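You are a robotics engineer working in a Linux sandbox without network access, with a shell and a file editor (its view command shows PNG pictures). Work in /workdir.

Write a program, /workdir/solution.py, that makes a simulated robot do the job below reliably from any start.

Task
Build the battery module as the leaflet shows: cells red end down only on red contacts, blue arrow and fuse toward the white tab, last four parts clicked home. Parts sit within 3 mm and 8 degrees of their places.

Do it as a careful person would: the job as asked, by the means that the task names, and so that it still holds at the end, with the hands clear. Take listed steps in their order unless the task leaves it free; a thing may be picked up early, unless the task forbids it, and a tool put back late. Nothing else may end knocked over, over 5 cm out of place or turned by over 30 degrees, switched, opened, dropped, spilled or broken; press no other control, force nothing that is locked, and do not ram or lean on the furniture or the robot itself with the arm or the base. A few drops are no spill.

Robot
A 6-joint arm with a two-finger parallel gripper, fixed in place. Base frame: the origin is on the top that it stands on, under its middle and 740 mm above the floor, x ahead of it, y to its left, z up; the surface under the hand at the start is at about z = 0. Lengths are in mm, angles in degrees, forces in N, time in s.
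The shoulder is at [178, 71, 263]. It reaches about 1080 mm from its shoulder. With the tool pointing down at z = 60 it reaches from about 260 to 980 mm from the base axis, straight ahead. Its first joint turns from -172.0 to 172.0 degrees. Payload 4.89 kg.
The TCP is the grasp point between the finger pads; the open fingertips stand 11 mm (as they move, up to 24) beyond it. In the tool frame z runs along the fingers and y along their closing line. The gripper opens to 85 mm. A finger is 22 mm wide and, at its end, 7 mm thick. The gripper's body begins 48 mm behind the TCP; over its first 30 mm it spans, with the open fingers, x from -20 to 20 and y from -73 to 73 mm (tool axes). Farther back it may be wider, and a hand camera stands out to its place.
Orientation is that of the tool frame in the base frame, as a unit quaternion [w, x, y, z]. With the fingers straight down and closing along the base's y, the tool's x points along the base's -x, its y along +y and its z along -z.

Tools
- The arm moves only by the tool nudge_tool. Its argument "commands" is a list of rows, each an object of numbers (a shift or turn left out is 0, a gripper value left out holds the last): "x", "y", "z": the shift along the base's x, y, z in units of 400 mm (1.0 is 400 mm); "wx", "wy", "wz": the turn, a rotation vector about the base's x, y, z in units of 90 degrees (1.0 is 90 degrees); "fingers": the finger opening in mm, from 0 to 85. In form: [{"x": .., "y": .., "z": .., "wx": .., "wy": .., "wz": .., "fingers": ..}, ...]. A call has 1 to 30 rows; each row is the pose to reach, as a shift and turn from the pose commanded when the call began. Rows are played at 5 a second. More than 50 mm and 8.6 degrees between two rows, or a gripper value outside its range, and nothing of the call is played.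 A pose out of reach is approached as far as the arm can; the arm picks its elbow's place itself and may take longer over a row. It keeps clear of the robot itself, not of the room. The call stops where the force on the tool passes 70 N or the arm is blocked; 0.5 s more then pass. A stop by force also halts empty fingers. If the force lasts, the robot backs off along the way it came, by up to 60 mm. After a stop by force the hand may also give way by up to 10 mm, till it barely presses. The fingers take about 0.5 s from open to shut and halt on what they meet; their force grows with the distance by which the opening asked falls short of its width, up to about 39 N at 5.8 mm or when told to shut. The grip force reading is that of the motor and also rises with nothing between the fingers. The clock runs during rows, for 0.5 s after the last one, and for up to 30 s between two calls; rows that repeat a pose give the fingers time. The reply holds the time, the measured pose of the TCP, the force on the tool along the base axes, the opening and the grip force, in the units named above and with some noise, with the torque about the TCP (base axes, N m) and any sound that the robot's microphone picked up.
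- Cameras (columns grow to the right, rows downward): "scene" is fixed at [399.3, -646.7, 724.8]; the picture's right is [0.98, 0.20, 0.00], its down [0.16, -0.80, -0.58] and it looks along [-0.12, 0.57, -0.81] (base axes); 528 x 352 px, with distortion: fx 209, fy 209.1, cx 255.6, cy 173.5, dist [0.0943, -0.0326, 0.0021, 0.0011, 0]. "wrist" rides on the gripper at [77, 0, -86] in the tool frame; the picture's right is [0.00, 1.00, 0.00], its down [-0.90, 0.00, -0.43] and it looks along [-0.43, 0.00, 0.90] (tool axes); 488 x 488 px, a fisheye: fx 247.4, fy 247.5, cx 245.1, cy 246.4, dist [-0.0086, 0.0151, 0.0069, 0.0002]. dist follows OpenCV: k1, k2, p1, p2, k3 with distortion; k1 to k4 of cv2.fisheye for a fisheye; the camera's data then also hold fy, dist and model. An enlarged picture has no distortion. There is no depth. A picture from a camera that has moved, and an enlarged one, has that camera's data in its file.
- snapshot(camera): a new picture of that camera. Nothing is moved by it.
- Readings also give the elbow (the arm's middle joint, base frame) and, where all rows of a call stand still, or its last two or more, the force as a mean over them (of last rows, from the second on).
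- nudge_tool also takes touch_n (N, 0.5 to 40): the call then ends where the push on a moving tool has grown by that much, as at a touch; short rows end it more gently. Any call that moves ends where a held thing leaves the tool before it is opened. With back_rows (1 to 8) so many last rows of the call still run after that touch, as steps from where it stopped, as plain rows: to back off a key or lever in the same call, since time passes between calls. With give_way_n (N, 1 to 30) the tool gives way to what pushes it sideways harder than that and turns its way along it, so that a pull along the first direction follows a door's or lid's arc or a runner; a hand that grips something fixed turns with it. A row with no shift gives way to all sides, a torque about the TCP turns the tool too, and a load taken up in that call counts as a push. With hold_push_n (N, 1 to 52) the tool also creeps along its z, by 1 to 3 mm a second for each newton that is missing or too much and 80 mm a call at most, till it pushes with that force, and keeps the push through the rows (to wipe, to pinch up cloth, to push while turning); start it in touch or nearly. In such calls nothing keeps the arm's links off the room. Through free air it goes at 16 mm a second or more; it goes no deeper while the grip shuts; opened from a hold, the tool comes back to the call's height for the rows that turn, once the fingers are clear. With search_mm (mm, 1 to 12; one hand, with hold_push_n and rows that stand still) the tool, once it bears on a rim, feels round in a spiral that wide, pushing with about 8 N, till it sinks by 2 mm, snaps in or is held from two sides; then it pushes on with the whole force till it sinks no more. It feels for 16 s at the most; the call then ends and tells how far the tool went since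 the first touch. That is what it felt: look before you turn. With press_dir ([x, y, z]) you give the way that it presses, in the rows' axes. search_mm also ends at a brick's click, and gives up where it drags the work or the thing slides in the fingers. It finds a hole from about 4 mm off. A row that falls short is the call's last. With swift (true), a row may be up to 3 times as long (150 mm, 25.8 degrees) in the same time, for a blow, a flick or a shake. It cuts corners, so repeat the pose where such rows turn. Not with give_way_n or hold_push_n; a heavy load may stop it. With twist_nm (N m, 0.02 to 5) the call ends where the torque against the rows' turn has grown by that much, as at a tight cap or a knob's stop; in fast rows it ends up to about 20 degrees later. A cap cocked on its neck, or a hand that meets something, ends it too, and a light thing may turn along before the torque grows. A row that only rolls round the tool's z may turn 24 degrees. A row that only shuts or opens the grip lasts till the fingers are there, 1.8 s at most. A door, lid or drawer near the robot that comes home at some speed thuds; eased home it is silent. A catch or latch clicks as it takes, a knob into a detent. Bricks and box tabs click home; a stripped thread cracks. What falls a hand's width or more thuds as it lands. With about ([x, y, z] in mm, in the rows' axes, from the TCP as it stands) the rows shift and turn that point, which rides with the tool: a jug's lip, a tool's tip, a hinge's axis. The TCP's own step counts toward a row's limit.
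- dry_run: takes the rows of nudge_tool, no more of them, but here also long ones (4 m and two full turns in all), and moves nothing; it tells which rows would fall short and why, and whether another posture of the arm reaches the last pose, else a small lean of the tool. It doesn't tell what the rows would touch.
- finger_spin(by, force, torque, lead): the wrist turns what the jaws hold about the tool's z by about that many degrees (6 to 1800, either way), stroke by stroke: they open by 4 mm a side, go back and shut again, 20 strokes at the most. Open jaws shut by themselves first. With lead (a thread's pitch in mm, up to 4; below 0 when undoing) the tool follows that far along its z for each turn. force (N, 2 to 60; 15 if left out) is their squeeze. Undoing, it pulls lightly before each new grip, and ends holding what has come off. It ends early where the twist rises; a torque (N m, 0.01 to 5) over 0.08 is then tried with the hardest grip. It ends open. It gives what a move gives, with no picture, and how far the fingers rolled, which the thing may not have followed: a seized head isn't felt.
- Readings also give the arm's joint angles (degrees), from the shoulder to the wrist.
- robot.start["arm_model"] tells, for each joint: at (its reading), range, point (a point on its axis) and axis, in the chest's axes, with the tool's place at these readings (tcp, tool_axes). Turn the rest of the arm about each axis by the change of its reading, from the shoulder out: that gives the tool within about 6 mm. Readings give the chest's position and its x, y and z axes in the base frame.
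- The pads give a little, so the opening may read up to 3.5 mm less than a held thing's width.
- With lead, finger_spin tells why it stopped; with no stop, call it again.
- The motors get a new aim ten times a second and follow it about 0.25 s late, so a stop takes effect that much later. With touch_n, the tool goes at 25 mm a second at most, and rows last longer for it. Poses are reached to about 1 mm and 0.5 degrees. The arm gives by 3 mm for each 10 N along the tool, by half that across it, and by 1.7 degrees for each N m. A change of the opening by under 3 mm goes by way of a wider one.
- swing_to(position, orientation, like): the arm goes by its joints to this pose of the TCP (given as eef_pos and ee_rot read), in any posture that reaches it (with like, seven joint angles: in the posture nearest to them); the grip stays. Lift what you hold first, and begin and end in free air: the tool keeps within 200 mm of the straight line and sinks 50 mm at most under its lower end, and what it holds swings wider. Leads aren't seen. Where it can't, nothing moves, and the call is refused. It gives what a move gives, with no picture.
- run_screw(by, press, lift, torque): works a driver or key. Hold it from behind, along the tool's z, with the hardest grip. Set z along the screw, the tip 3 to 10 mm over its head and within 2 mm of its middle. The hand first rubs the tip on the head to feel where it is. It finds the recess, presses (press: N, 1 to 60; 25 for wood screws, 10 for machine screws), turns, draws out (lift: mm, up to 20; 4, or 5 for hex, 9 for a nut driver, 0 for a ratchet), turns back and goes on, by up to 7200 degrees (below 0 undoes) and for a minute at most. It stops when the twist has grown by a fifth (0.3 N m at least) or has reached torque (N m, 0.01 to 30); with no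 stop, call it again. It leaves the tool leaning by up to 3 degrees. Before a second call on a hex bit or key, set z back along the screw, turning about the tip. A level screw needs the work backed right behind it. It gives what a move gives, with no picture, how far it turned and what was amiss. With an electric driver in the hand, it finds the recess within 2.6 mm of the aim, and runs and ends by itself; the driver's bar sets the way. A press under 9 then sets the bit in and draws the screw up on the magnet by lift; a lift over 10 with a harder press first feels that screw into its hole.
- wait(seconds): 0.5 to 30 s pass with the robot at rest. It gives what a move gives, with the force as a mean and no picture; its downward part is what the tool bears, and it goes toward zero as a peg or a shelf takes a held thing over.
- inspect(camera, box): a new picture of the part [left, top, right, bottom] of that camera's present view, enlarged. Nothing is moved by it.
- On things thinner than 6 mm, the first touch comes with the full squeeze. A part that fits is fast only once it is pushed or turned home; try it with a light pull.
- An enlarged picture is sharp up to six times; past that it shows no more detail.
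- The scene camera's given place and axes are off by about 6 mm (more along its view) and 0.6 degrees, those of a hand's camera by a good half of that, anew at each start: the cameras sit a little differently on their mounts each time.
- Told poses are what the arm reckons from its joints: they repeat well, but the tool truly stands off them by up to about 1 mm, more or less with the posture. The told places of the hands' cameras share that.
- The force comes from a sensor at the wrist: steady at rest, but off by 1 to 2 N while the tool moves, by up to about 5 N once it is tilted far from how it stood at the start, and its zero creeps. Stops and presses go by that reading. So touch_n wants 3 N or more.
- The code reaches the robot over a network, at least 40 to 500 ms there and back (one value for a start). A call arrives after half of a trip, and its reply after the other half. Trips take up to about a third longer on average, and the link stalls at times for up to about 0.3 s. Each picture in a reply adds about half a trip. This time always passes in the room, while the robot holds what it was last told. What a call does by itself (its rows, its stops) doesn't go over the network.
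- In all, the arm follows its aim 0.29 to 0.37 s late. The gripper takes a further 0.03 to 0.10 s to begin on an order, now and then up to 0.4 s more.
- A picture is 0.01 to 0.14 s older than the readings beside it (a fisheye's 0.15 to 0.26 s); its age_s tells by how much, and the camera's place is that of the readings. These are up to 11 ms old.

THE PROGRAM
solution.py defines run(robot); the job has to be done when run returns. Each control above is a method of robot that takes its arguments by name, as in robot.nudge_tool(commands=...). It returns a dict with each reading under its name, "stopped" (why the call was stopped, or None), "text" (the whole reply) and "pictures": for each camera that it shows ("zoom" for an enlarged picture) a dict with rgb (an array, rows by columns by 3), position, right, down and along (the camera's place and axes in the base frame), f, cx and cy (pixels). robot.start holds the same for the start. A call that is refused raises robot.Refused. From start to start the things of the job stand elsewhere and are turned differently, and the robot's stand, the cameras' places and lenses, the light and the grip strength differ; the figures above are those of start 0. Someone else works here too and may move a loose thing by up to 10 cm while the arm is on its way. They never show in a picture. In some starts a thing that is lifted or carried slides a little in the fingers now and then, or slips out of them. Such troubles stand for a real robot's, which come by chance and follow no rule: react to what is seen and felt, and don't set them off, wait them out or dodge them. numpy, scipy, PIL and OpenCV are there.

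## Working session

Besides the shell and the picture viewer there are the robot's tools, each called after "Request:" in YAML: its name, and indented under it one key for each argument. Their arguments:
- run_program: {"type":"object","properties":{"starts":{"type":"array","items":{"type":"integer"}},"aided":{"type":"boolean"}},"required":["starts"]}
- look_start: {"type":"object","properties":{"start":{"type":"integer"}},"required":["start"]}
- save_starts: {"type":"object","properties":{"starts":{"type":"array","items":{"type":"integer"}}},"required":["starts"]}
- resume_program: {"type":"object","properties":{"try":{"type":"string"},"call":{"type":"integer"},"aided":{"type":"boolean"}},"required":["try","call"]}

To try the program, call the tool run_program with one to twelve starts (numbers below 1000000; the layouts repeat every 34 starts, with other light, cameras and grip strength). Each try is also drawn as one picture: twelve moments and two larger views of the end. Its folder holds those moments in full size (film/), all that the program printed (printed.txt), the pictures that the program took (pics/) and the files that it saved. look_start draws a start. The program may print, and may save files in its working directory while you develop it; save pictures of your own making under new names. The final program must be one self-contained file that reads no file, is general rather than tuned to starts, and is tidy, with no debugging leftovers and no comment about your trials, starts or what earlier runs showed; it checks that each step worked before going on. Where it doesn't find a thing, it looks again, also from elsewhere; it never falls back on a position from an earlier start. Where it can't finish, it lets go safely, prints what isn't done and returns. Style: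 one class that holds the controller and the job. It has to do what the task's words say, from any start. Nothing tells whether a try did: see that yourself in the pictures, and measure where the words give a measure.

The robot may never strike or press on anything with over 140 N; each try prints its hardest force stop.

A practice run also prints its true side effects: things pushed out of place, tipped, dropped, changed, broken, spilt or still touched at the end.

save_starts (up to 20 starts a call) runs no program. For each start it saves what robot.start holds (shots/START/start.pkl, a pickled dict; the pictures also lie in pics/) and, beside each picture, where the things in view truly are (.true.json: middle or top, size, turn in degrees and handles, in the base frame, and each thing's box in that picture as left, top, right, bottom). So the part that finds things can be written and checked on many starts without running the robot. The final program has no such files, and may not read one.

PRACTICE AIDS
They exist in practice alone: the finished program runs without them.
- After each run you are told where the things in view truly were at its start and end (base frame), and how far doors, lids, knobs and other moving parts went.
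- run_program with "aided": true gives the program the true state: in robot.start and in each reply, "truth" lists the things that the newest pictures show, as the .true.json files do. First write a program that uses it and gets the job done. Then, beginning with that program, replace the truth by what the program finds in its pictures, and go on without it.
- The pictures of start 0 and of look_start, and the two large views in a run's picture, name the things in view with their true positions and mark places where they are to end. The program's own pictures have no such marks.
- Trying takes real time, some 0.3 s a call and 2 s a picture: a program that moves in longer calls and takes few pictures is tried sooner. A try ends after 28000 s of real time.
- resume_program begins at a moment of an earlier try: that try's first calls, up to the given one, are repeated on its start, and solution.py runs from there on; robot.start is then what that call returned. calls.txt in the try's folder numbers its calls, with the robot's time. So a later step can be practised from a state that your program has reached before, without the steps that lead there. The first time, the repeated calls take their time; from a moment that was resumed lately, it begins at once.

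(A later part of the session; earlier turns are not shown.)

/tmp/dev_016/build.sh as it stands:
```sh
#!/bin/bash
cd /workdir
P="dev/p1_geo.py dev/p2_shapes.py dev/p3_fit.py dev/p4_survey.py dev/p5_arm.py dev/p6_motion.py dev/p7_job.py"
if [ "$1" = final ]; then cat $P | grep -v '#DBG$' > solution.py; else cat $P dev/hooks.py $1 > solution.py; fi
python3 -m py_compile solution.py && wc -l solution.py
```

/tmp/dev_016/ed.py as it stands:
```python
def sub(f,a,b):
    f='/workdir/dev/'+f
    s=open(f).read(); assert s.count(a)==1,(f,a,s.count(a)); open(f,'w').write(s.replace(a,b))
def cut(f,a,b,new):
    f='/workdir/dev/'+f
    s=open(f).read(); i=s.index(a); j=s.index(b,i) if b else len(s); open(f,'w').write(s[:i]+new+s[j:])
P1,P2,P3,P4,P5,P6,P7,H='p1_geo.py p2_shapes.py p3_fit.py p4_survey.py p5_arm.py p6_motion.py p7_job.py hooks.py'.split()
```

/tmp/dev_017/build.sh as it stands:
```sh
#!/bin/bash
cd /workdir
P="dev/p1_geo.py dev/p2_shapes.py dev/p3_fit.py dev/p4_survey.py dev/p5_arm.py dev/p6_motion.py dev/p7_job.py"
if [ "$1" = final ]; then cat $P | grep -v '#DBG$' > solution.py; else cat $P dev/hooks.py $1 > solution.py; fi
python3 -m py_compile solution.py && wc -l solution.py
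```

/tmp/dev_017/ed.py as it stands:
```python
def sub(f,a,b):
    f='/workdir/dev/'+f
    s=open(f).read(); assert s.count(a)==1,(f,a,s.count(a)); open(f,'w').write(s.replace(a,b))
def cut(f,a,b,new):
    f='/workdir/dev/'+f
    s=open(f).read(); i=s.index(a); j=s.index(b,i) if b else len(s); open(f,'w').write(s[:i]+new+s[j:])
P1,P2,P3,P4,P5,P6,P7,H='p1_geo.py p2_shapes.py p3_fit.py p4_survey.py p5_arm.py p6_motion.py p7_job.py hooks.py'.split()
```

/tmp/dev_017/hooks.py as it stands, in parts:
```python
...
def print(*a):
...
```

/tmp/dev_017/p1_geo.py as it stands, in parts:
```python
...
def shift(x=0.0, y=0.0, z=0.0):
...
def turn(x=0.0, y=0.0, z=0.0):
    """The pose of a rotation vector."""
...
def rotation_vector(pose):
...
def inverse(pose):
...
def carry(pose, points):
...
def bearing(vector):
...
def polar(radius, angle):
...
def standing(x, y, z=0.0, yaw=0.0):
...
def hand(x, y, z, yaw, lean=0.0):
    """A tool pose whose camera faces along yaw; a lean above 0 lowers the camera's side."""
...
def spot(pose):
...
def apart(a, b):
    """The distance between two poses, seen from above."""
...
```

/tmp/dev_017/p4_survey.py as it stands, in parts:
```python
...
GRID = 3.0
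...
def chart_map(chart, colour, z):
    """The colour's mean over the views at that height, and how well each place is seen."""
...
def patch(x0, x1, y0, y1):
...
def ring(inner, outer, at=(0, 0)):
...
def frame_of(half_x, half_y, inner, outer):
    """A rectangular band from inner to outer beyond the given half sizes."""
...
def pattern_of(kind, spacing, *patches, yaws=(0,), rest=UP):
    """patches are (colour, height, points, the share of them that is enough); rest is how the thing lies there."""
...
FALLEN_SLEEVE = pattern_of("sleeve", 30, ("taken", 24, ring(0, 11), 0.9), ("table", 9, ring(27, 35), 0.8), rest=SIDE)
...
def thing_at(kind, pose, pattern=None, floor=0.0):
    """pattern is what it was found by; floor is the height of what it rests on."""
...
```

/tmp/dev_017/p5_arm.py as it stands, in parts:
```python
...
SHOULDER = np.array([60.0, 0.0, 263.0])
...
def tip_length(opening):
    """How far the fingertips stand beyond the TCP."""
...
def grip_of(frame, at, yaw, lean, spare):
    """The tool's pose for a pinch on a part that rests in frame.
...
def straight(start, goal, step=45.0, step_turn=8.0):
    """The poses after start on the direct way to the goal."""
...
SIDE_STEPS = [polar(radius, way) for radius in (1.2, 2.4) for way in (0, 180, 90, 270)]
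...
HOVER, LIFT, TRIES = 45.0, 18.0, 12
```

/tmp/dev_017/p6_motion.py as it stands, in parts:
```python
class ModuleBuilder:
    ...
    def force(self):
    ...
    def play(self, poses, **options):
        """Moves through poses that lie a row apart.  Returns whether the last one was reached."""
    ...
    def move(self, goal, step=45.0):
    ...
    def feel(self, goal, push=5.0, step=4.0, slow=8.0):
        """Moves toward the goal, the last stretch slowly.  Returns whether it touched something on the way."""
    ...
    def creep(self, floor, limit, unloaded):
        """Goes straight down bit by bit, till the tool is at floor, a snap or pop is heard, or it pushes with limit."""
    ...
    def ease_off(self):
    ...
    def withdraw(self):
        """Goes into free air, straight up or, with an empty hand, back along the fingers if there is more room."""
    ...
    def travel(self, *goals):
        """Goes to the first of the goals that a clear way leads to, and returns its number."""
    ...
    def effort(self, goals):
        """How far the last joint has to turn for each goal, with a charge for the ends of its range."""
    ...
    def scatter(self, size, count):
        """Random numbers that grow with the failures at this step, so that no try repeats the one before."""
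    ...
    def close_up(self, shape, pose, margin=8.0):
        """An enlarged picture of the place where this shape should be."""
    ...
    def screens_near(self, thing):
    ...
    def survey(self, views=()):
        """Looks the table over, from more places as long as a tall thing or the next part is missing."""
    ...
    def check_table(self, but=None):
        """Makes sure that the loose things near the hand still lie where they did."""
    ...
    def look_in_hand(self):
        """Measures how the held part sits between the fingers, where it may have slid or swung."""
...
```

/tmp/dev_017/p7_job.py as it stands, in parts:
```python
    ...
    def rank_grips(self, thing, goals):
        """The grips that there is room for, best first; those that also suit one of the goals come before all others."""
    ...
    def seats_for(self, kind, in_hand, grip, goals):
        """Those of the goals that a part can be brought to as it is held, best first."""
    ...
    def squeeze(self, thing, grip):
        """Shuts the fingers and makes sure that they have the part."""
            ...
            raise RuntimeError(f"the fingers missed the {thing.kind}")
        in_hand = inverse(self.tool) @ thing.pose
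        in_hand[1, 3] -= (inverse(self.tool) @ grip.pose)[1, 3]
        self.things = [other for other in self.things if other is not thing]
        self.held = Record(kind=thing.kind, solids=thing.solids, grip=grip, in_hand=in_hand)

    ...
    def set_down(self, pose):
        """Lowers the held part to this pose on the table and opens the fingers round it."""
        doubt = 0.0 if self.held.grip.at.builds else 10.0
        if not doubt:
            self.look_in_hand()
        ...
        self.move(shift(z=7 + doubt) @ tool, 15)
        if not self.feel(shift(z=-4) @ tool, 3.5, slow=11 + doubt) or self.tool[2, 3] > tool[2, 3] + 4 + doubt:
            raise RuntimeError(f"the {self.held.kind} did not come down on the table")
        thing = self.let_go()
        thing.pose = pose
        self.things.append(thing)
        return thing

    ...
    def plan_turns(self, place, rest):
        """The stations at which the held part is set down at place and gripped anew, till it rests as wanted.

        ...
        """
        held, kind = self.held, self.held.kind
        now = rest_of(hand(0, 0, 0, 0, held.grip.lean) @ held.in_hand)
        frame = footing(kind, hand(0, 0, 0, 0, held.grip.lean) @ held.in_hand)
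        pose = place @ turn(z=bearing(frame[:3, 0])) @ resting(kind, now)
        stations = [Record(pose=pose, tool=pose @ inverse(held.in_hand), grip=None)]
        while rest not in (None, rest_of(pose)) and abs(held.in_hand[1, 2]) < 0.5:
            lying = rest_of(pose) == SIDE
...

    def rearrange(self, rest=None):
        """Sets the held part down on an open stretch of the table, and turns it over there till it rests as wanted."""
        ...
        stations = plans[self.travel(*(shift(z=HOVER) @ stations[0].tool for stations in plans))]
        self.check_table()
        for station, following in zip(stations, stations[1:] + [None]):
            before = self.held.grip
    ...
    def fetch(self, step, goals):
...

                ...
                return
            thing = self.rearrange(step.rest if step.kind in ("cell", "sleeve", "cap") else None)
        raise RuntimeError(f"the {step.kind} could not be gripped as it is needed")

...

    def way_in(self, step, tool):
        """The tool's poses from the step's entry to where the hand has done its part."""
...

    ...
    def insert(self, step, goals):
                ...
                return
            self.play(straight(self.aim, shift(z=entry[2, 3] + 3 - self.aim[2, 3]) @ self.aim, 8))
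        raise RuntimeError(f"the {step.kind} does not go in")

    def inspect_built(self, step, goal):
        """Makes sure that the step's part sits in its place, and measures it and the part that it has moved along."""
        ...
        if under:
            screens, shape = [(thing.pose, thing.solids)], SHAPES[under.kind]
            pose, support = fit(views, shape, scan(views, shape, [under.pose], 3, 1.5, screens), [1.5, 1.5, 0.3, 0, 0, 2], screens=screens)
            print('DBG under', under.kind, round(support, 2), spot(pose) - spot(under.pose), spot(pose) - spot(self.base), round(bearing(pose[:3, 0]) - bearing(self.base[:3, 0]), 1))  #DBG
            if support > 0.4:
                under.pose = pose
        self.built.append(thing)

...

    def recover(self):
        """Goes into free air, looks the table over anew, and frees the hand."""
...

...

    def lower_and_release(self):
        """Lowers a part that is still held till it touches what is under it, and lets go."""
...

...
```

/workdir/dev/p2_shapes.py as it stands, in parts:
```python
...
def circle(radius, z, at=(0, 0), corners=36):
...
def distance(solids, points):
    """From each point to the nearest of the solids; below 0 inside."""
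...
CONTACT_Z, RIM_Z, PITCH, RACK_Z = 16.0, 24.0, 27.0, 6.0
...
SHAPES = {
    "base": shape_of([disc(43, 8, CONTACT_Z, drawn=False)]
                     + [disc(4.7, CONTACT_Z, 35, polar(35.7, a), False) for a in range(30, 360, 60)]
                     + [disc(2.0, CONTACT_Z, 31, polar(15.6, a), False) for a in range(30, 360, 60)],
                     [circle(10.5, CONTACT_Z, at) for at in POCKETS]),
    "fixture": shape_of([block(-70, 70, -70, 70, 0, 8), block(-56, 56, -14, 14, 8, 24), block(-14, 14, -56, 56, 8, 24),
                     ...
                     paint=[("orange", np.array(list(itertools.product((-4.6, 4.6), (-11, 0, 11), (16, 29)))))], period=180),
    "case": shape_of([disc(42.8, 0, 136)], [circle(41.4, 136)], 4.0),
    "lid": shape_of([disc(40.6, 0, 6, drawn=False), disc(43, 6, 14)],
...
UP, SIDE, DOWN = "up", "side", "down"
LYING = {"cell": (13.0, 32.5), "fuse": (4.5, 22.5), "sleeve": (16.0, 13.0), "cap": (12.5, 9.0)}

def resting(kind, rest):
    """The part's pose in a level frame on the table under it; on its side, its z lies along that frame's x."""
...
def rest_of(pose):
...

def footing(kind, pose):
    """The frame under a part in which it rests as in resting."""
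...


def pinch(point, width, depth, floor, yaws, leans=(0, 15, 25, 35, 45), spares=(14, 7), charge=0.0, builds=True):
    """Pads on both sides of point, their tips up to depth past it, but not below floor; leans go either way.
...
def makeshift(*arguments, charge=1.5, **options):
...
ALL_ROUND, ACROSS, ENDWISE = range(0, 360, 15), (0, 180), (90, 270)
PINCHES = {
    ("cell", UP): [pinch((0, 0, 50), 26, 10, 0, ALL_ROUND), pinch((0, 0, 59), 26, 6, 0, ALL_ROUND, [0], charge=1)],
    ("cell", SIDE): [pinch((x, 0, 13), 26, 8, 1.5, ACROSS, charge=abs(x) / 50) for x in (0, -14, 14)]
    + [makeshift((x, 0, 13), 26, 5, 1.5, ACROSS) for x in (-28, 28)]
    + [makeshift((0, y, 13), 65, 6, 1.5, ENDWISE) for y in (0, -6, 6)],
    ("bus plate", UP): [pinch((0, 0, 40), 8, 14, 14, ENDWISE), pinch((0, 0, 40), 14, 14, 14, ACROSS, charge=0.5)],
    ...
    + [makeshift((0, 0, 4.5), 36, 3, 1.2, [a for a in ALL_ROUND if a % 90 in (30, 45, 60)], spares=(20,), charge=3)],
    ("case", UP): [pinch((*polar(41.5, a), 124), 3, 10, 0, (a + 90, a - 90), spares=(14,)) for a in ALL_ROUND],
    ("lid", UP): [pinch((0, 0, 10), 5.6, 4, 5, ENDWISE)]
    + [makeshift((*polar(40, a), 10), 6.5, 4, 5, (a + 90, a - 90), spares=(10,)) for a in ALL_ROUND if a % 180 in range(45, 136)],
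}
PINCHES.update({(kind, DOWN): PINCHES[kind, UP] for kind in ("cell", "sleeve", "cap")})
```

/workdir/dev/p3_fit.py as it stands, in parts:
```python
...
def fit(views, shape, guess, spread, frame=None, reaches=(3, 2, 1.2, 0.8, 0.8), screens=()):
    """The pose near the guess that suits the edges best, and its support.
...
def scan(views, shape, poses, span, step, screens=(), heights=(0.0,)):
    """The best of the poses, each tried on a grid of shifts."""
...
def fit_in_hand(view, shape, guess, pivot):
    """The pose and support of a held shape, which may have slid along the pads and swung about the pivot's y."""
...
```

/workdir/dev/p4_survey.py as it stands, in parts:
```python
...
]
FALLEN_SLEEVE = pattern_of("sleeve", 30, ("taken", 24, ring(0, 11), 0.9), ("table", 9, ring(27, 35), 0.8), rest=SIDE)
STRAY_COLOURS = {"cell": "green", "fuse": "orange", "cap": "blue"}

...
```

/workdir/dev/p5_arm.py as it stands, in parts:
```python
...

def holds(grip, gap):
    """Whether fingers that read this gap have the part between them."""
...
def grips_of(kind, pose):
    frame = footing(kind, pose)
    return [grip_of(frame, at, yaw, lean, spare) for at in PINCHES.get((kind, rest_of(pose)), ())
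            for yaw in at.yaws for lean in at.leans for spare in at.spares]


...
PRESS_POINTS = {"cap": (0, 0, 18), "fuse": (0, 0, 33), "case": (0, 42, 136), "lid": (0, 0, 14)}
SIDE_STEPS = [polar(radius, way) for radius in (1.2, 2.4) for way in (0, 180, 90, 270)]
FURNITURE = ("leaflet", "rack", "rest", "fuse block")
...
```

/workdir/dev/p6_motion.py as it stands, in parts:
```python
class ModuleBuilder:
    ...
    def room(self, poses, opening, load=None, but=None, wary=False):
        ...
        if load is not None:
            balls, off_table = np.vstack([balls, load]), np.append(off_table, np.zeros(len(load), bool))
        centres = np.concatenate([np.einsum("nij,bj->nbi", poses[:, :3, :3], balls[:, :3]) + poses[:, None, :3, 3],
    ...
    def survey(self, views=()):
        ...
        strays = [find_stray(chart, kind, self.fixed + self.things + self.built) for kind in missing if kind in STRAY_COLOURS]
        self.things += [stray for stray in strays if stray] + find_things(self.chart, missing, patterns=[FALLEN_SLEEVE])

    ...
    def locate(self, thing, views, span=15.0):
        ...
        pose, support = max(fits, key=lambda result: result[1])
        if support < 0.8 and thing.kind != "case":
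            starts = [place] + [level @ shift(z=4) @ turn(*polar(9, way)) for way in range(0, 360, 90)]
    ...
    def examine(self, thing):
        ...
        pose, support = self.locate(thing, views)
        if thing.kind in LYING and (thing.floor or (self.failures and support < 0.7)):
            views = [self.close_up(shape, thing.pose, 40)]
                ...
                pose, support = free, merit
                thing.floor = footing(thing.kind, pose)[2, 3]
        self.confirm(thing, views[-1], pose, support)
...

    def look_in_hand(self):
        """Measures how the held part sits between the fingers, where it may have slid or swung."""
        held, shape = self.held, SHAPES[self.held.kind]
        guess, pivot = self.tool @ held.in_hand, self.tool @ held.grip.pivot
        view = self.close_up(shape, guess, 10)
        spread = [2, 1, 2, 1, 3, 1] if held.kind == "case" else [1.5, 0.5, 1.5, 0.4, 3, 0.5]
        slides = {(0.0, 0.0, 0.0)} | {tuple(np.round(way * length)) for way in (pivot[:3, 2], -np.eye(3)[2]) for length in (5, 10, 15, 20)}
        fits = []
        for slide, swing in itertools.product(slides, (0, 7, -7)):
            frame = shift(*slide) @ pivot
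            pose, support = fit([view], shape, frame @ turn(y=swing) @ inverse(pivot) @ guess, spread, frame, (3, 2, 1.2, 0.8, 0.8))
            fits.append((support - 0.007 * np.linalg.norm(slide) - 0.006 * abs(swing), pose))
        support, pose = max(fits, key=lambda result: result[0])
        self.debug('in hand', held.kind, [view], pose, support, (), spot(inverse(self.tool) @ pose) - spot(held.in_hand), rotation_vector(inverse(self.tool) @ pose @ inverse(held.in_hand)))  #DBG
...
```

View /workdir/runs/017_start116/film.png

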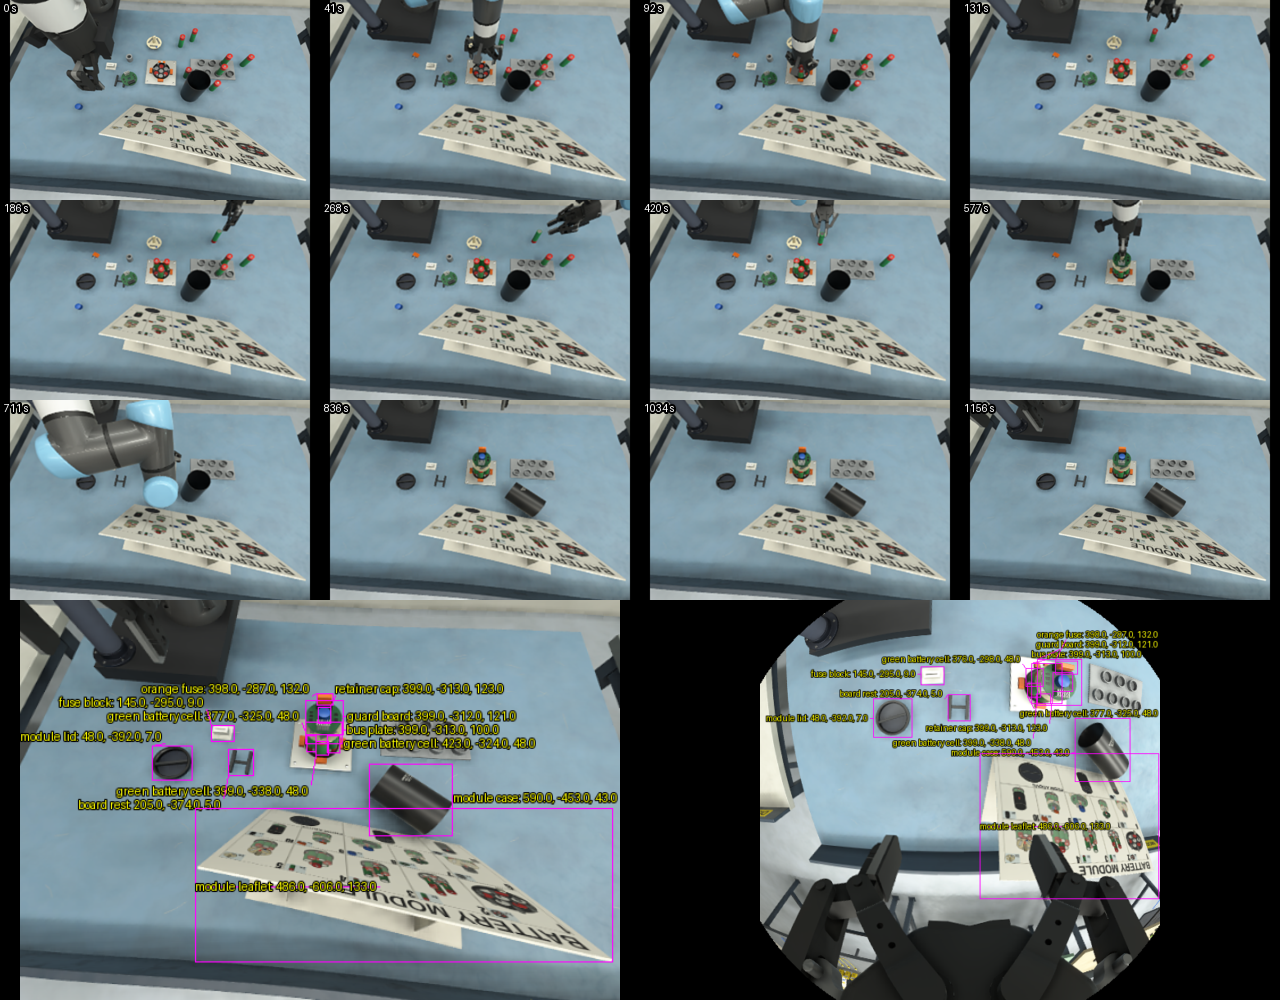

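```bash
cd /workdir; cat > /tmp/e4.py <<'E'
exec(open('/workdir/dev/ed.py').read())
# --- shapes
sub(P2,'"cap": (12.5, 9.0)}','"cap": (12.5, 9.0), "case": (43.0, 68.0)}\nREVERSIBLE = ("sleeve", "case")')
sub(P2,'def footing(kind, pose):','''def righted(kind, pose):
    """Of the poses in which the part looks the same, one that is not upside down."""
    return pose @ resting(kind, DOWN) if kind in REVERSIBLE and rest_of(pose) == DOWN else pose


def footing(kind, pose):''')
sub(P2,'''    ("case", UP): [pinch((*polar(41.5, a), 124), 3, 10, 0, (a + 90, a - 90), spares=(14,)) for a in ALL_ROUND],
''','''    ("case", UP): [pinch((*polar(41.5, a), 118), 3, 12, 0, (a + 90, a - 90), spares=(14,)) for a in ALL_ROUND],
    ("case", SIDE): [makeshift((x, y, 43), 5, 5, 0, ACROSS, (45, 55, 65), spares=(18,)) for x in (-60, 60) for y in (-41, 41)],
''')
sub(P2,'for kind in ("cell", "sleeve", "cap")})','for kind in ("cell", "cap")})')
sub(P2,'[circle(41.4, 136)], 4.0)','[circle(41.4, 136), circle(41.4, 0)], 4.0)')
# --- survey
sub(P4,'''FALLEN_SLEEVE = pattern_of("sleeve", 30, ("taken", 24, ring(0, 11), 0.9), ("table", 9, ring(27, 35), 0.8), rest=SIDE)
''','''FALLEN = [
    pattern_of("case", 80, ("dark", 68, patch(-60, 60, -27, 27), 0.85), ("dark", 45, patch(-60, 60, -36, 36), 0.85),
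               ("light", 68, frame_of(68, 43, 12, 24), 0.7), yaws=range(0, 180, 15), rest=SIDE),
    pattern_of("sleeve", 30, ("taken", 24, ring(0, 11), 0.9), ("table", 9, ring(27, 35), 0.8), rest=SIDE)]
''')
sub(P6,'patterns=[FALLEN_SLEEVE]','patterns=FALLEN')
# --- arm
sub(P5,'''def holds(grip, gap):''','''def along_pads(move, pivot):
    """What is left of a move of a held part, as the pads only let it slide along them and swing about the pivot's y."""
    local = inverse(pivot) @ move @ pivot
    return pivot @ shift(local[0, 3], 0, local[2, 3]) @ turn(y=rotation_vector(local)[1]) @ inverse(pivot)


def holds(grip, gap):''')
sub(P5,'''    return [grip_of(frame, at, yaw, lean, spare) for at in PINCHES.get((kind, rest_of(pose)), ())
            for yaw in at.yaws for lean in at.leans for spare in at.spares]
''','''    grips = [grip_of(frame, at, yaw, lean, spare) for at in PINCHES.get((kind, rest_of(pose)), ())
             for yaw in at.yaws for lean in at.leans for spare in at.spares]
    if (kind, rest_of(pose)) == ("case", SIDE):
        return [grip for grip in grips if grip.at.point[0] * grip.pose[:3, 2] @ frame[:3, 0] < 0]
    return grips
''')
sub(P5,'SIDE_STEPS = [polar(radius, way) for radius in (1.2, 2.4) for way in (0, 180, 90, 270)]',
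 'SIDE_STEPS = [polar(1.2, way) for way in (0, 180, 90, 270)] + [polar(2.3, way) for way in (0, 180, 90, 270, 45, 225, 135, 315)]')
# --- motion
sub(P6,'balls, off_table = np.vstack([balls, load]), np.append(off_table, np.zeros(len(load), bool))','balls, off_table = np.vstack([balls, load]), np.append(off_table, np.ones(len(load), bool))')
cut(P6,'    def look_in_hand(self):',None,'''    def look_in_hand(self):
        """Measures how the held part sits between the fingers, where it may have slid or swung."""
        held, shape = self.held, SHAPES[self.held.kind]
        guess, pivot = self.tool @ held.in_hand, self.tool @ held.grip.pivot
        view = self.close_up(shape, guess, 14)
        view.screens += self.screens_near(thing_at(held.kind, guess))
        pose, support = fit_in_hand(view, shape, guess, pivot)
        self.debug('in hand', held.kind, [view], pose, support, (), spot(inverse(self.tool) @ pose) - spot(held.in_hand), rotation_vector(inverse(self.tool) @ pose @ inverse(held.in_hand)))  #DBG
        if support < 0.33:
            held.in_hand, held.doubt = shift(z=15) @ held.as_taken, 25.0
            raise RuntimeError(f"the {held.kind} is not to be made out in the hand")
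        held.in_hand = inverse(self.tool) @ along_pads(pose @ inverse(guess), pivot) @ guess
''')
sub(P6,'''        thing.pose = pose

''','''        thing.pose = righted(thing.kind, pose)

''')
sub(P6,'''                thing.floor = footing(thing.kind, pose)[2, 3]''','''                thing.floor = footing(thing.kind, pose)[2, 3]''')
sub(P6,'if support < 0.8 and thing.kind != "case":','if support < 0.8 and (thing.kind, rest) != ("case", UP):')
sub(P6,'(thing.floor or (self.failures and support < 0.7))','(thing.floor or (self.failures and support < (0.45 if thing.kind in REVERSIBLE else 0.7)))')
# --- job
sub(P7,'''        in_hand = inverse(self.tool) @ thing.pose
        in_hand[1, 3] -= (inverse(self.tool) @ grip.pose)[1, 3]
''','''        in_hand = along_pads(inverse(self.tool) @ grip.pose, grip.pivot) @ inverse(grip.pose) @ thing.pose
''')
sub(P7,'grip=grip, in_hand=in_hand)','grip=grip, in_hand=in_hand, as_taken=in_hand,\n                           doubt=0.0 if grip.at.builds else 10.0)')
sub(P7,'''        doubt = 0.0 if self.held.grip.at.builds else 10.0
''','''        doubt = self.held.doubt
''')
sub(P7,'self.feel(shift(z=-4) @ tool, 3.5, slow=11 + doubt)','self.feel(shift(z=-4 - doubt) @ tool, 3.5, slow=11 + 2 * doubt)')
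sub(P7,'''        thing.pose = pose
        self.things.append(thing)''','''        thing.pose = righted(thing.kind, pose)
        self.things.append(thing)''')
sub(P7,'''        now = rest_of(hand(0, 0, 0, 0, held.grip.lean) @ held.in_hand)
        frame = footing(kind, hand(0, 0, 0, 0, held.grip.lean) @ held.in_hand)
        pose = place @ turn(z=bearing(frame[:3, 0])) @ resting(kind, now)
''','''        carried = hand(0, 0, 0, 0, held.grip.lean) @ held.in_hand
        if kind == "case" and rest_of(carried) == SIDE:
            carried = hand(0, 0, 0, 0, held.grip.lean - 90 * np.sign(held.grip.lean)) @ held.in_hand
        pose = place @ turn(z=bearing(footing(kind, carried)[:3, 0])) @ resting(kind, rest_of(carried))
''')
sub(P7,'while rest not in (None, rest_of(pose)) and','while rest not in (None, rest_of(righted(kind, pose))) and')
cut(P7,'    def rearrange(self','        self.check_table()\n        for station','''    def open_places(self):
        """Places on the table with room round them for the held part, best first, each with its cost."""
        table = chart_map(self.chart, "table", 0)[..., 0] > 0.6
        clear = cv2.distanceTransform(np.pad(table, 1).astype(np.uint8), cv2.DIST_L2, 3)[1:-1, 1:-1] * GRID
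        points, clear = self.chart.points[::10, ::10].reshape(-1, 3), clear[::10, ::10].ravel()
        for thing in self.things:
            clear = np.minimum(clear, distance(thing.solids, carry(inverse(thing.pose), points)))
        radius = np.linalg.norm(points[:, :2] - SHOULDER[:2], axis=1)
        cost = np.linalg.norm(points - spot(self.base), axis=1) + 0.3 * np.linalg.norm(points[:, :2] - self.aim[:2, 3], axis=1) \\
            + 4 * np.maximum(100 - clear, 0) + 3 * np.maximum(np.abs(radius - 590) - 150, 0) + self.scatter(30, len(points))
        return [(cost[k], points[k, :2]) for k in np.argsort(cost) if clear[k] > self.held.solids[0].half[0] + 30]

    def plans_for(self, rest, goals):
        """Ways to set the held part down as plan_turns gives them, best first: those after which a grip suits the goals."""
        options, suited, others = [], [], []
        for cost, place in self.open_places()[:60]:
            for yaw in range(0, 360, 45):
                stations = self.plan_turns(standing(*place, 0, yaw), rest)
                tools = [station.tool for station in stations] + [station.grip.pose for station in stations[:-1]]
                lifted = [shift(z=12) @ tool for tool in tools] + [tools[len(stations) - 1] @ shift(z=-HOVER)]
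                room = self.room(lifted, self.held.grip.opening).min()
                if room >= 1.2:
                    options.append((cost + self.effort(tools).max() - 80 * min(room, 2), stations))
            if len(options) > 40:
                break
        for _, stations in sorted(options, key=lambda option: option[0]):
            left = thing_at(self.held.kind, righted(self.held.kind, stations[-1].pose))
            wanted = goals and len(suited) < 3 and len(others) < 20
            (suited if wanted and any(grip.suits for grip in self.rank_grips(left, goals)[:1]) else others).append(stations)
        return suited + others

    def rearrange(self, rest=None, goals=()):
        """Sets the held part down on an open stretch of the table, and turns it over there till it rests as wanted."""
        plans = self.plans_for(rest, goals)
        if not plans:
            self.held.in_hand, self.held.doubt = self.held.as_taken, max(self.held.doubt, 15.0)
            plans = self.plans_for(None, ())
        stations = plans[self.travel(*(shift(z=HOVER) @ stations[0].tool for stations in plans))]
''')
sub(P7,'self.rearrange(step.rest if step.kind in ("cell", "sleeve", "cap") else None)','self.rearrange(step.rest if step.kind in ("cell", "sleeve", "cap") else None, goals)')
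cut(P7,'    def way_in(self','    def inspect_built','''    def way_in(self, step, tool, start):
        """The tool's poses from start above the part's place to where the hand has done its part.

        The case passes between the loose stack's middle and the base's, and draws the stack along further down.
        """
        if step.kind == "case":
            lean = spot(next(thing.pose for thing in self.built if thing.kind == "board")) - spot(self.base)
            heights = [start] + [height for height in (48, 20) if height < start - 3] + [step.slack]
            return [shift(*(lean[:2] * np.interp(height, [20, 48], [0, 0.65])), height) @ tool for height in heights]
        stop = step.slack if step.click else -3.0
        if step.kind == "cell" and step.clear:
            tips = carry(tool, [[side * 11, 0, tip_length(self.gap)] for side in (1, -1)])[:, 2].min()
            stop = CONTACT_Z + SHAPES["cell"].height + 1.5 - tips
        return [shift(z=start) @ tool, shift(z=stop) @ tool]

    def enter(self, step, tool, way, unloaded):
        """Feels the held part along its way in.  Returns whether it got past all that it can catch on."""
        if step.kind == "fuse":
            self.creep(way[-1][2, 3], 4.0, unloaded)
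        elif step.kind == "case":
            for pose in way:
                if self.feel(pose, 3.5, 2.4):
                    break
        else:
            self.feel(way[-1], 6.0, slow=step.slack + 4)
        print('DBG felt', spot(self.tool) - spot(tool), self.force, bool(self.reading["stopped"]))  #DBG
        return self.tool[2, 3] < (way[-1][2, 3] + 1.3 if step.click else max(way[-1][2, 3], tool[2, 3]) + step.slack)

    def insert(self, step, goals):
        """Brings the held part over its place and feels it in.  Where it catches: looks again, then tries to the sides."""
        held, snaps = self.held, self.snaps
        seats = self.seats_for(step.kind, held.in_hand, held.grip, goals)
        self.left_at = goals[0]
        self.left_at = seats[self.travel(*(shift(z=step.entry + 12) @ seat @ inverse(held.in_hand) for seat in seats))]
        start, lowest, asides = step.entry, np.inf, [None]
        while asides:
            aside = asides.pop(0)
            if aside is None:
                self.look_in_hand()
            tool = self.base @ shift(*(() if aside is None else aside)) @ inverse(self.base) @ self.left_at @ inverse(held.in_hand)
            entry, *way = self.way_in(step, tool, start)
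            self.move(entry, 15)
            unloaded = self.force[2]
            entered = self.enter(step, tool, way, unloaded)
            if entered and step.click and self.snaps == snaps:
                self.creep(tool[2, 3] - 6, step.click, unloaded)
            if self.snaps < snaps:
                raise RuntimeError("a part has popped out")
            if entered or self.snaps > snaps:
                self.ease_off()
                return
            caught = self.tool[2, 3] - tool[2, 3]
            if caught < lowest - 8:
                lowest, asides = caught, [None] + SIDE_STEPS
            start = caught + 8
            self.play(straight(self.aim, shift(z=tool[2, 3] + start + 3 - self.aim[2, 3]) @ self.aim, 8) + [])
        raise RuntimeError(f"the {step.kind} does not go in")

''')
sub(P7,''' @ self.aim, 8) + [])''',''' @ self.aim, 8))''')
sub(P7,'''            screens, shape = [(thing.pose, thing.solids)], SHAPES[under.kind]
            pose, support = fit(views, shape, scan(views, shape, [under.pose], 3, 1.5, screens), [1.5, 1.5, 0.3, 0, 0, 2], screens=screens)
''','''            shape = SHAPES[under.kind]
            screens = [(other.pose, other.solids) for other in self.built + [thing] if other.pose[2, 3] > under.pose[2, 3]]
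            start = scan(views, shape, [under.pose], 3.75, 0.75, screens)
            pose, support = fit(views, shape, start, [1.5, 1.5, 0.3, 0, 0, 2], reaches=(1.5, 1.2, 0.8, 0.8), screens=screens)
''')
sub(P7,'            if support > 0.4:\n                under.pose','            if support > 0.55:\n                under.pose')
cut(P7,'    def recover(self):','    def lower_and_release','''    def attempt(self, action):
        """Returns whether the action worked."""
        try:
            action()
        except RuntimeError as trouble:
            print(f"Trouble: {trouble}.")
            return False
        return True

    def recover(self):
        """Goes into free air, frees the hand, and looks the table over anew."""
        if self.left_at is not None and (self.held or apart(self.tool, self.base) > 120):
            self.left_at = None
        self.withdraw()
        if self.held and not self.attempt(self.rearrange):
            self.withdraw()
        if self.chart and self.steps:
            self.survey()
        if self.held:
            self.rearrange()

    def persist(self, action):
        """Tries an action till it works, with a recovery after each failure."""
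        for failures in range(TRIES):
            self.failures = failures
            if (not failures or self.attempt(self.recover)) and self.attempt(action):
                return
        raise RuntimeError("too many tries have failed")

    def park(self):
        """Sets down what is still in the hand, and lifts the open hand clear."""
        self.attempt(self.withdraw)
        if self.held:
            self.attempt(self.rearrange)
        self.attempt(self.lower_and_release)
        self.attempt(self.withdraw)

''')
E
python3 /tmp/e4.py && dev/build.sh && grep -n "flipped\|rest_of" dev/p7_job.py | head -20
```

```text
1802 solution.py
106:        if kind == "case" and rest_of(carried) == SIDE:
108:        pose = place @ turn(z=bearing(footing(kind, carried)[:3, 0])) @ resting(kind, rest_of(carried))
110:        while rest not in (None, rest_of(righted(kind, pose))) and abs(held.in_hand[1, 2]) < 0.5:
111:            lying = rest_of(pose) == SIDE
180:            turns = {step.rest: 0, SIDE: 1 if step.rest == DOWN else 3}.get(rest_of(thing.pose), 2 if step.rest == DOWN else 4)
```

```bash
cd /workdir && cat dev/build.sh && wc -l dev/p*.py dev/hooks.py dev/resume.py && cat dev/resume.py && ls runs | tail -30
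```

```text
#!/bin/bash
cd /workdir
P="dev/p1_geo.py dev/p2_shapes.py dev/p3_fit.py dev/p4_survey.py dev/p5_arm.py dev/p6_motion.py dev/p7_job.py"
if [ "$1" = final ]; then cat $P | grep -v '#DBG$' > solution.py; else cat $P dev/hooks.py $1 > solution.py; fi
python3 -m py_compile solution.py && wc -l solution.py
   90 dev/p1_geo.py
  152 dev/p2_shapes.py
  286 dev/p3_fit.py
  220 dev/p4_survey.py
  189 dev/p5_arm.py
  414 dev/p6_motion.py
  383 dev/p7_job.py
   68 dev/hooks.py
    9 dev/resume.py
 1811 total

def restored(robot, folder, step):
    robot.start = {**robot.start, 'pictures': robot.snapshot(camera='wrist')['pictures']}
    self = ModuleBuilder(robot)
    aim = self.aim
    vars(self).update(pickle.load(open(f'/workdir/runs/{folder}/state{step:02d}.pkl', 'rb')))
    self.aim, self.steps = aim, list(STEPS[step:])
    self.set_up = self.survey
    return self
011_start64
011_start66
012_start0
013_start0
014_start0
015_start0
016_start103
016_start105
016_start107
016_start108
016_start113
016_start116
016_start118
016_start119
016_start123
016_start124
016_start129
016_start132
017_start105
017_start108
017_start113
017_start116
017_start118
017_start123
017_start124
017_start145
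017_start159
017_start160
017_start164
017_start165
```

```bash
cd /workdir && cat dev/p1_geo.py dev/p2_shapes.py
```

```text
"""Builds the battery module of the leaflet with one arm and its hand camera.

Lengths are in mm, angles in degrees.  A pose is a 4 x 4 matrix.  A part's own frame has its
origin under its middle, z up and x toward the white tab, as the part sits in the module.
"""
import itertools
from collections import Counter
from types import SimpleNamespace as Record

import cv2
import numpy as np
from scipy.optimize import least_squares
from scipy.spatial.transform import Rotation


# ---------------------------------------------------------------- poses

def shift(x=0.0, y=0.0, z=0.0):
    pose = np.eye(4)
    pose[:3, 3] = x, y, z
    return pose


def turn(x=0.0, y=0.0, z=0.0):
    """The pose of a rotation vector."""
    pose = np.eye(4)
    pose[:3, :3] = cv2.Rodrigues(np.radians([x, y, z]))[0]
    return pose


def rotation_vector(pose):
    return Rotation.from_matrix(pose[:3, :3]).as_rotvec(degrees=True)


def inverse(pose):
    back = np.eye(4)
    back[:3, :3] = pose[:3, :3].T
    back[:3, 3] = -pose[:3, :3].T @ pose[:3, 3]
    return back


def carry(pose, points):
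    return np.asarray(points, float) @ pose[:3, :3].T + pose[:3, 3]


def unit(vectors):
    return vectors / np.maximum(np.linalg.norm(vectors, axis=-1, keepdims=True), 1e-9)


def bearing(vector):
    return float(np.degrees(np.arctan2(vector[1], vector[0])))


def wrap(angle):
    return (angle + 180.0) % 360.0 - 180.0


def polar(radius, angle):
    return radius * np.array([np.cos(np.radians(angle)), np.sin(np.radians(angle))])


def standing(x, y, z=0.0, yaw=0.0):
    return shift(x, y, z) @ turn(z=yaw)


def hand(x, y, z, yaw, lean=0.0):
    """A tool pose whose camera faces along yaw; a lean above 0 lowers the camera's side."""
    return standing(x, y, z, yaw) @ turn(y=180.0 - lean)


def spot(pose):
    return pose[:3, 3].copy()


def apart(a, b):
    """The distance between two poses, seen from above."""
    return float(np.linalg.norm(a[:2, 3] - b[:2, 3]))


def tilt(pose):
    return float(np.degrees(np.arccos(np.clip(pose[2, 2], -1.0, 1.0))))


def upright(pose):
    """The pose with its z set plumb by the least turn."""
    axis = unit(np.cross(pose[:3, 2], [0.0, 0.0, 1.0]))
    level = turn(*(axis * tilt(pose))) @ pose
    level[:3, 3] = pose[:3, 3]
    return level


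# ---------------------------------------------------------------- the parts, as convex solids and flat marks

def circle(radius, z, at=(0, 0), corners=36):
    return np.array([[*(polar(radius, a) + at), z] for a in np.linspace(0, 360, corners, endpoint=False)])


def rectangle(x0, x1, y0, y1, z):
    return np.array([[x0, y0, z], [x1, y0, z], [x1, y1, z], [x0, y1, z]], float)


def prism(lower, top, drawn=True):
    upper = lower * [1, 1, 0] + [0, 0, top]
    sides = unit(np.roll(lower, -1, axis=0) - lower)[:, [1, 0, 2]] * [1, -1, 0]
    low, high = lower.min(axis=0), upper.max(axis=0)
    return Record(lower=lower, upper=upper, round=len(lower) > 4, drawn=drawn,
                  middle=(low + high) / 2, half=(high - low) / 2,
                  normals=np.vstack([sides, [0, 0, 1], [0, 0, -1]]),
                  offsets=np.append(np.sum(sides * lower, axis=1), [top, -lower[0, 2]]))


def disc(radius, z0, z1, at=(0, 0), drawn=True):
    return prism(circle(radius, z0, at, 36 if radius > 6 else 12), z1, drawn)


def block(x0, x1, y0, y1, z0, z1, drawn=True):
    return prism(rectangle(x0, x1, y0, y1, z0), z1, drawn)


def shape_of(solids, marks=(), spacing=2.0, paint=(), period=0):
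    """paint holds (colour, points); the shape looks the same after a turn by period, 0 if it is round."""
    return Record(solids=solids, marks=marks, spacing=spacing, paint=paint, period=period,
                  height=max(solid.upper[0, 2] for solid in solids))


def distance(solids, points):
    """From each point to the nearest of the solids; below 0 inside."""
    nearest = np.full(points.shape[:-1], np.inf)
    for solid in solids:
        off = np.abs(points - solid.middle)
        if solid.round:
            off = np.stack([np.hypot(off[..., 0], off[..., 1]), off[..., 2]], axis=-1) - solid.half[1:]
        else:
            off = off - solid.half
        nearest = np.minimum(nearest, np.linalg.norm(np.maximum(off, 0), axis=-1) + np.minimum(off.max(axis=-1), 0))
    return nearest


CONTACT_Z, RIM_Z, PITCH, RACK_Z = 16.0, 24.0, 27.0, 6.0
POCKETS = [polar(PITCH, angle) for angle in range(0, 360, 60)] + [np.zeros(2)]

SHAPES = {
    "base": shape_of([disc(43, 8, CONTACT_Z, drawn=False)]
                     + [disc(4.7, CONTACT_Z, 35, polar(35.7, a), False) for a in range(30, 360, 60)]
                     + [disc(2.0, CONTACT_Z, 31, polar(15.6, a), False) for a in range(30, 360, 60)],
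                     [circle(10.5, CONTACT_Z, at) for at in POCKETS]),
    "fixture": shape_of([block(-70, 70, -70, 70, 0, 8), block(-56, 56, -14, 14, 8, 24), block(-14, 14, -56, 56, 8, 24),
                         disc(43, 8, 36)]),
    "cell": shape_of([disc(13, 0.7, 51.3), disc(13, 51.3, 64.8)], [circle(4.5, 65.3, corners=18), circle(10.5, 0.2)],
                     paint=[("red", np.vstack([circle(13.2, 58), circle(9, 65)])), ("green", circle(13.2, 28))]),
    "bus plate": shape_of([disc(40, 8, 12), block(-4, 4, -7, 7, 12, 51.5)],
                          [np.array([[30.5, -7, 12.3], [39.5, 0, 12.3], [30.5, 7, 12.3]])]
                          + [carry(turn(z=a), rectangle(-20.2, 20.2, 18.4, 28.4, 12.3)) for a in (0, 120, 240)],
                          3.0, [("blue", circle(2, 12.3, (33.5, 0), 6))], 360),
    "sleeve": shape_of([disc(16, 0, 26)], [circle(10.0, 26), circle(10.0, 0)]),
    "board": shape_of([disc(38.5, 0, 2.5), block(18.3, 31.7, -17, 17, 2.5, 16.3), block(-31.7, -18.7, -13.2, 13.2, 2.5, 20)],
                      [rectangle(-4.4, 4.4, -7.4, 7.4, 2.5), rectangle(23.6, 26.4, -13.3, 13.3, 16.3)],
                      2.5, [("dark", rectangle(20.5, 29.5, -12, 12, 16.4))], 360),
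    "cap": shape_of([disc(12.35, 0.3, 17.9)],
                    paint=[("blue", np.vstack([circle(8, 18.1, corners=8), circle(12.7, 9, corners=8)]))]),
    "fuse": shape_of([block(-4.25, 4.25, -14.15, 14.15, 12.1, 32.4), block(-0.4, 0.4, -12.9, -5.1, 0, 12),
                      block(-0.4, 0.4, 5.1, 12.9, 0, 12)], spacing=1.2,
                     paint=[("orange", np.array(list(itertools.product((-4.6, 4.6), (-11, 0, 11), (16, 29)))))], period=180),
    "case": shape_of([disc(42.8, 0, 136)], [circle(41.4, 136), circle(41.4, 0)], 4.0),
    "lid": shape_of([disc(40.6, 0, 6, drawn=False), disc(43, 6, 14)],
                    [circle(38, 14), rectangle(-2.8, 2.8, -36, 36, 14)], 3.0, period=180),
    "rack": shape_of([block(-105, 105, -55, 55, 0, RACK_Z), block(-97, 97, -47, 47, RACK_Z, 18)]),
    "rest": shape_of([block(-24, -16, -30, 30, 0, 9), block(16, 24, -30, 30, 0, 9), block(-16, 16, -4, 4, 0, 9)]),
    "fuse block": shape_of([block(-25, 25, -20, 20, 0, 4), block(-19, 19, -8, 8, 4, 18)]),
    "leaflet": shape_of([block(-195, -z / 2, -212, 212, z, z + 45) for z in range(0, 270, 45)]),
}


# ---------------------------------------------------------------- how parts rest and how they are gripped

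UP, SIDE, DOWN = "up", "side", "down"
LYING = {"cell": (13.0, 32.5), "fuse": (4.5, 22.5), "sleeve": (16.0, 13.0), "cap": (12.5, 9.0), "case": (43.0, 68.0)}
REVERSIBLE = ("sleeve", "case")


def resting(kind, rest):
    """The part's pose in a level frame on the table under it; on its side, its z lies along that frame's x."""
    if rest == SIDE:
        height, middle = LYING[kind]
        return shift(z=height) @ turn(y=90) @ shift(z=-middle)
    return np.eye(4) if rest == UP else shift(z=SHAPES[kind].height) @ turn(y=180)


def rest_of(pose):
    return UP if pose[2, 2] > 0.7 else DOWN if pose[2, 2] < -0.7 else SIDE


def righted(kind, pose):
    """Of the poses in which the part looks the same, one that is not upside down."""
    return pose @ resting(kind, DOWN) if kind in REVERSIBLE and rest_of(pose) == DOWN else pose


def footing(kind, pose):
    """The frame under a part in which it rests as in resting."""
    rest = rest_of(pose)
    if rest == SIDE:
        rolls = [pose @ turn(z=roll) for roll in np.arange(0, 360, SHAPES[kind].period or 1.0)]
        pose = min(rolls, key=lambda rolled: rolled[2, 0])
    return pose @ inverse(resting(kind, rest))


def pinch(point, width, depth, floor, yaws, leans=(0, 15, 25, 35, 45), spares=(14, 7), charge=0.0, builds=True):
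    """Pads on both sides of point, their tips up to depth past it, but not below floor; leans go either way.

    charge is added to the cost of its grips.  Without builds, it only serves to get the part out into the open.
    """
    return Record(point=np.array(point, float), width=width, depth=depth, floor=floor, yaws=yaws, spares=spares,
                  charge=charge, builds=builds, leans=sorted({side * lean for lean in leans for side in (1, -1)}))


def makeshift(*arguments, charge=1.5, **options):
    return pinch(*arguments, **options, charge=charge, builds=False)


ALL_ROUND, ACROSS, ENDWISE = range(0, 360, 15), (0, 180), (90, 270)
PINCHES = {
    ("cell", UP): [pinch((0, 0, 50), 26, 10, 0, ALL_ROUND), pinch((0, 0, 59), 26, 6, 0, ALL_ROUND, [0], charge=1)],
    ("cell", SIDE): [pinch((x, 0, 13), 26, 8, 1.5, ACROSS, charge=abs(x) / 50) for x in (0, -14, 14)]
    + [makeshift((x, 0, 13), 26, 5, 1.5, ACROSS) for x in (-28, 28)]
    + [makeshift((0, y, 13), 65, 6, 1.5, ENDWISE) for y in (0, -6, 6)],
    ("bus plate", UP): [pinch((0, 0, 40), 8, 14, 14, ENDWISE), pinch((0, 0, 40), 14, 14, 14, ACROSS, charge=0.5)],
    ("sleeve", UP): [pinch((0, 0, 16), 32, 10, 1.5, ALL_ROUND)],
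    ("sleeve", SIDE): [pinch((0, 0, 16), 32, 8, 1.5, ACROSS), makeshift((0, 0, 16), 26, 8, 1.5, ENDWISE)],
    ("board", UP): [pinch((25, 0, 12), 14, 5.5, 5, ENDWISE, spares=(9,)), pinch((25, 0, 12), 33.4, 5.5, 5, ACROSS, charge=1),
                    makeshift((-25.2, 0, 14), 13, 6, 5, ENDWISE), makeshift((-25.2, 0, 14), 26.4, 6, 5, ACROSS)],
    ("cap", UP): [pinch((0, 0, 13), 25, 5, 1.5, ALL_ROUND)],
    ("cap", SIDE): [pinch((0, 0, 12.5), 25, 8, 1.5, ACROSS), makeshift((0, 0, 12.5), 18, 8, 1.5, ENDWISE)],
    ("fuse", SIDE): [pinch((0, 0, 4.5), 29, 4, 1.2, ACROSS, (0, 15, 30, 38, 45))]
    + [makeshift((x, 0, 4.5), 29, 3, 1.2, ACROSS, (0, 15)) for x in (-12, 11, 15)]
    + [makeshift((-6.1, y, 4.5), 32.8, 3, 1.2, ENDWISE, (0, 15, 25, 35)) for y in (-9, 9)]
    + [makeshift((0, 0, 4.5), 36, 3, 1.2, [a for a in ALL_ROUND if a % 90 in (30, 45, 60)], spares=(20,), charge=3)],
    ("case", UP): [pinch((*polar(41.5, a), 118), 3, 12, 0, (a + 90, a - 90), spares=(14,)) for a in ALL_ROUND],
    ("case", SIDE): [makeshift((x, y, 43), 5, 5, 0, ACROSS, (45, 55, 65), spares=(18,)) for x in (-60, 60) for y in (-41, 41)],
    ("lid", UP): [pinch((0, 0, 10), 5.6, 4, 5, ENDWISE)]
    + [makeshift((*polar(40, a), 10), 6.5, 4, 5, (a + 90, a - 90), spares=(10,)) for a in ALL_ROUND if a % 180 in range(45, 136)],
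}
PINCHES.update({(kind, DOWN): PINCHES[kind, UP] for kind in ("cell", "cap")})
```

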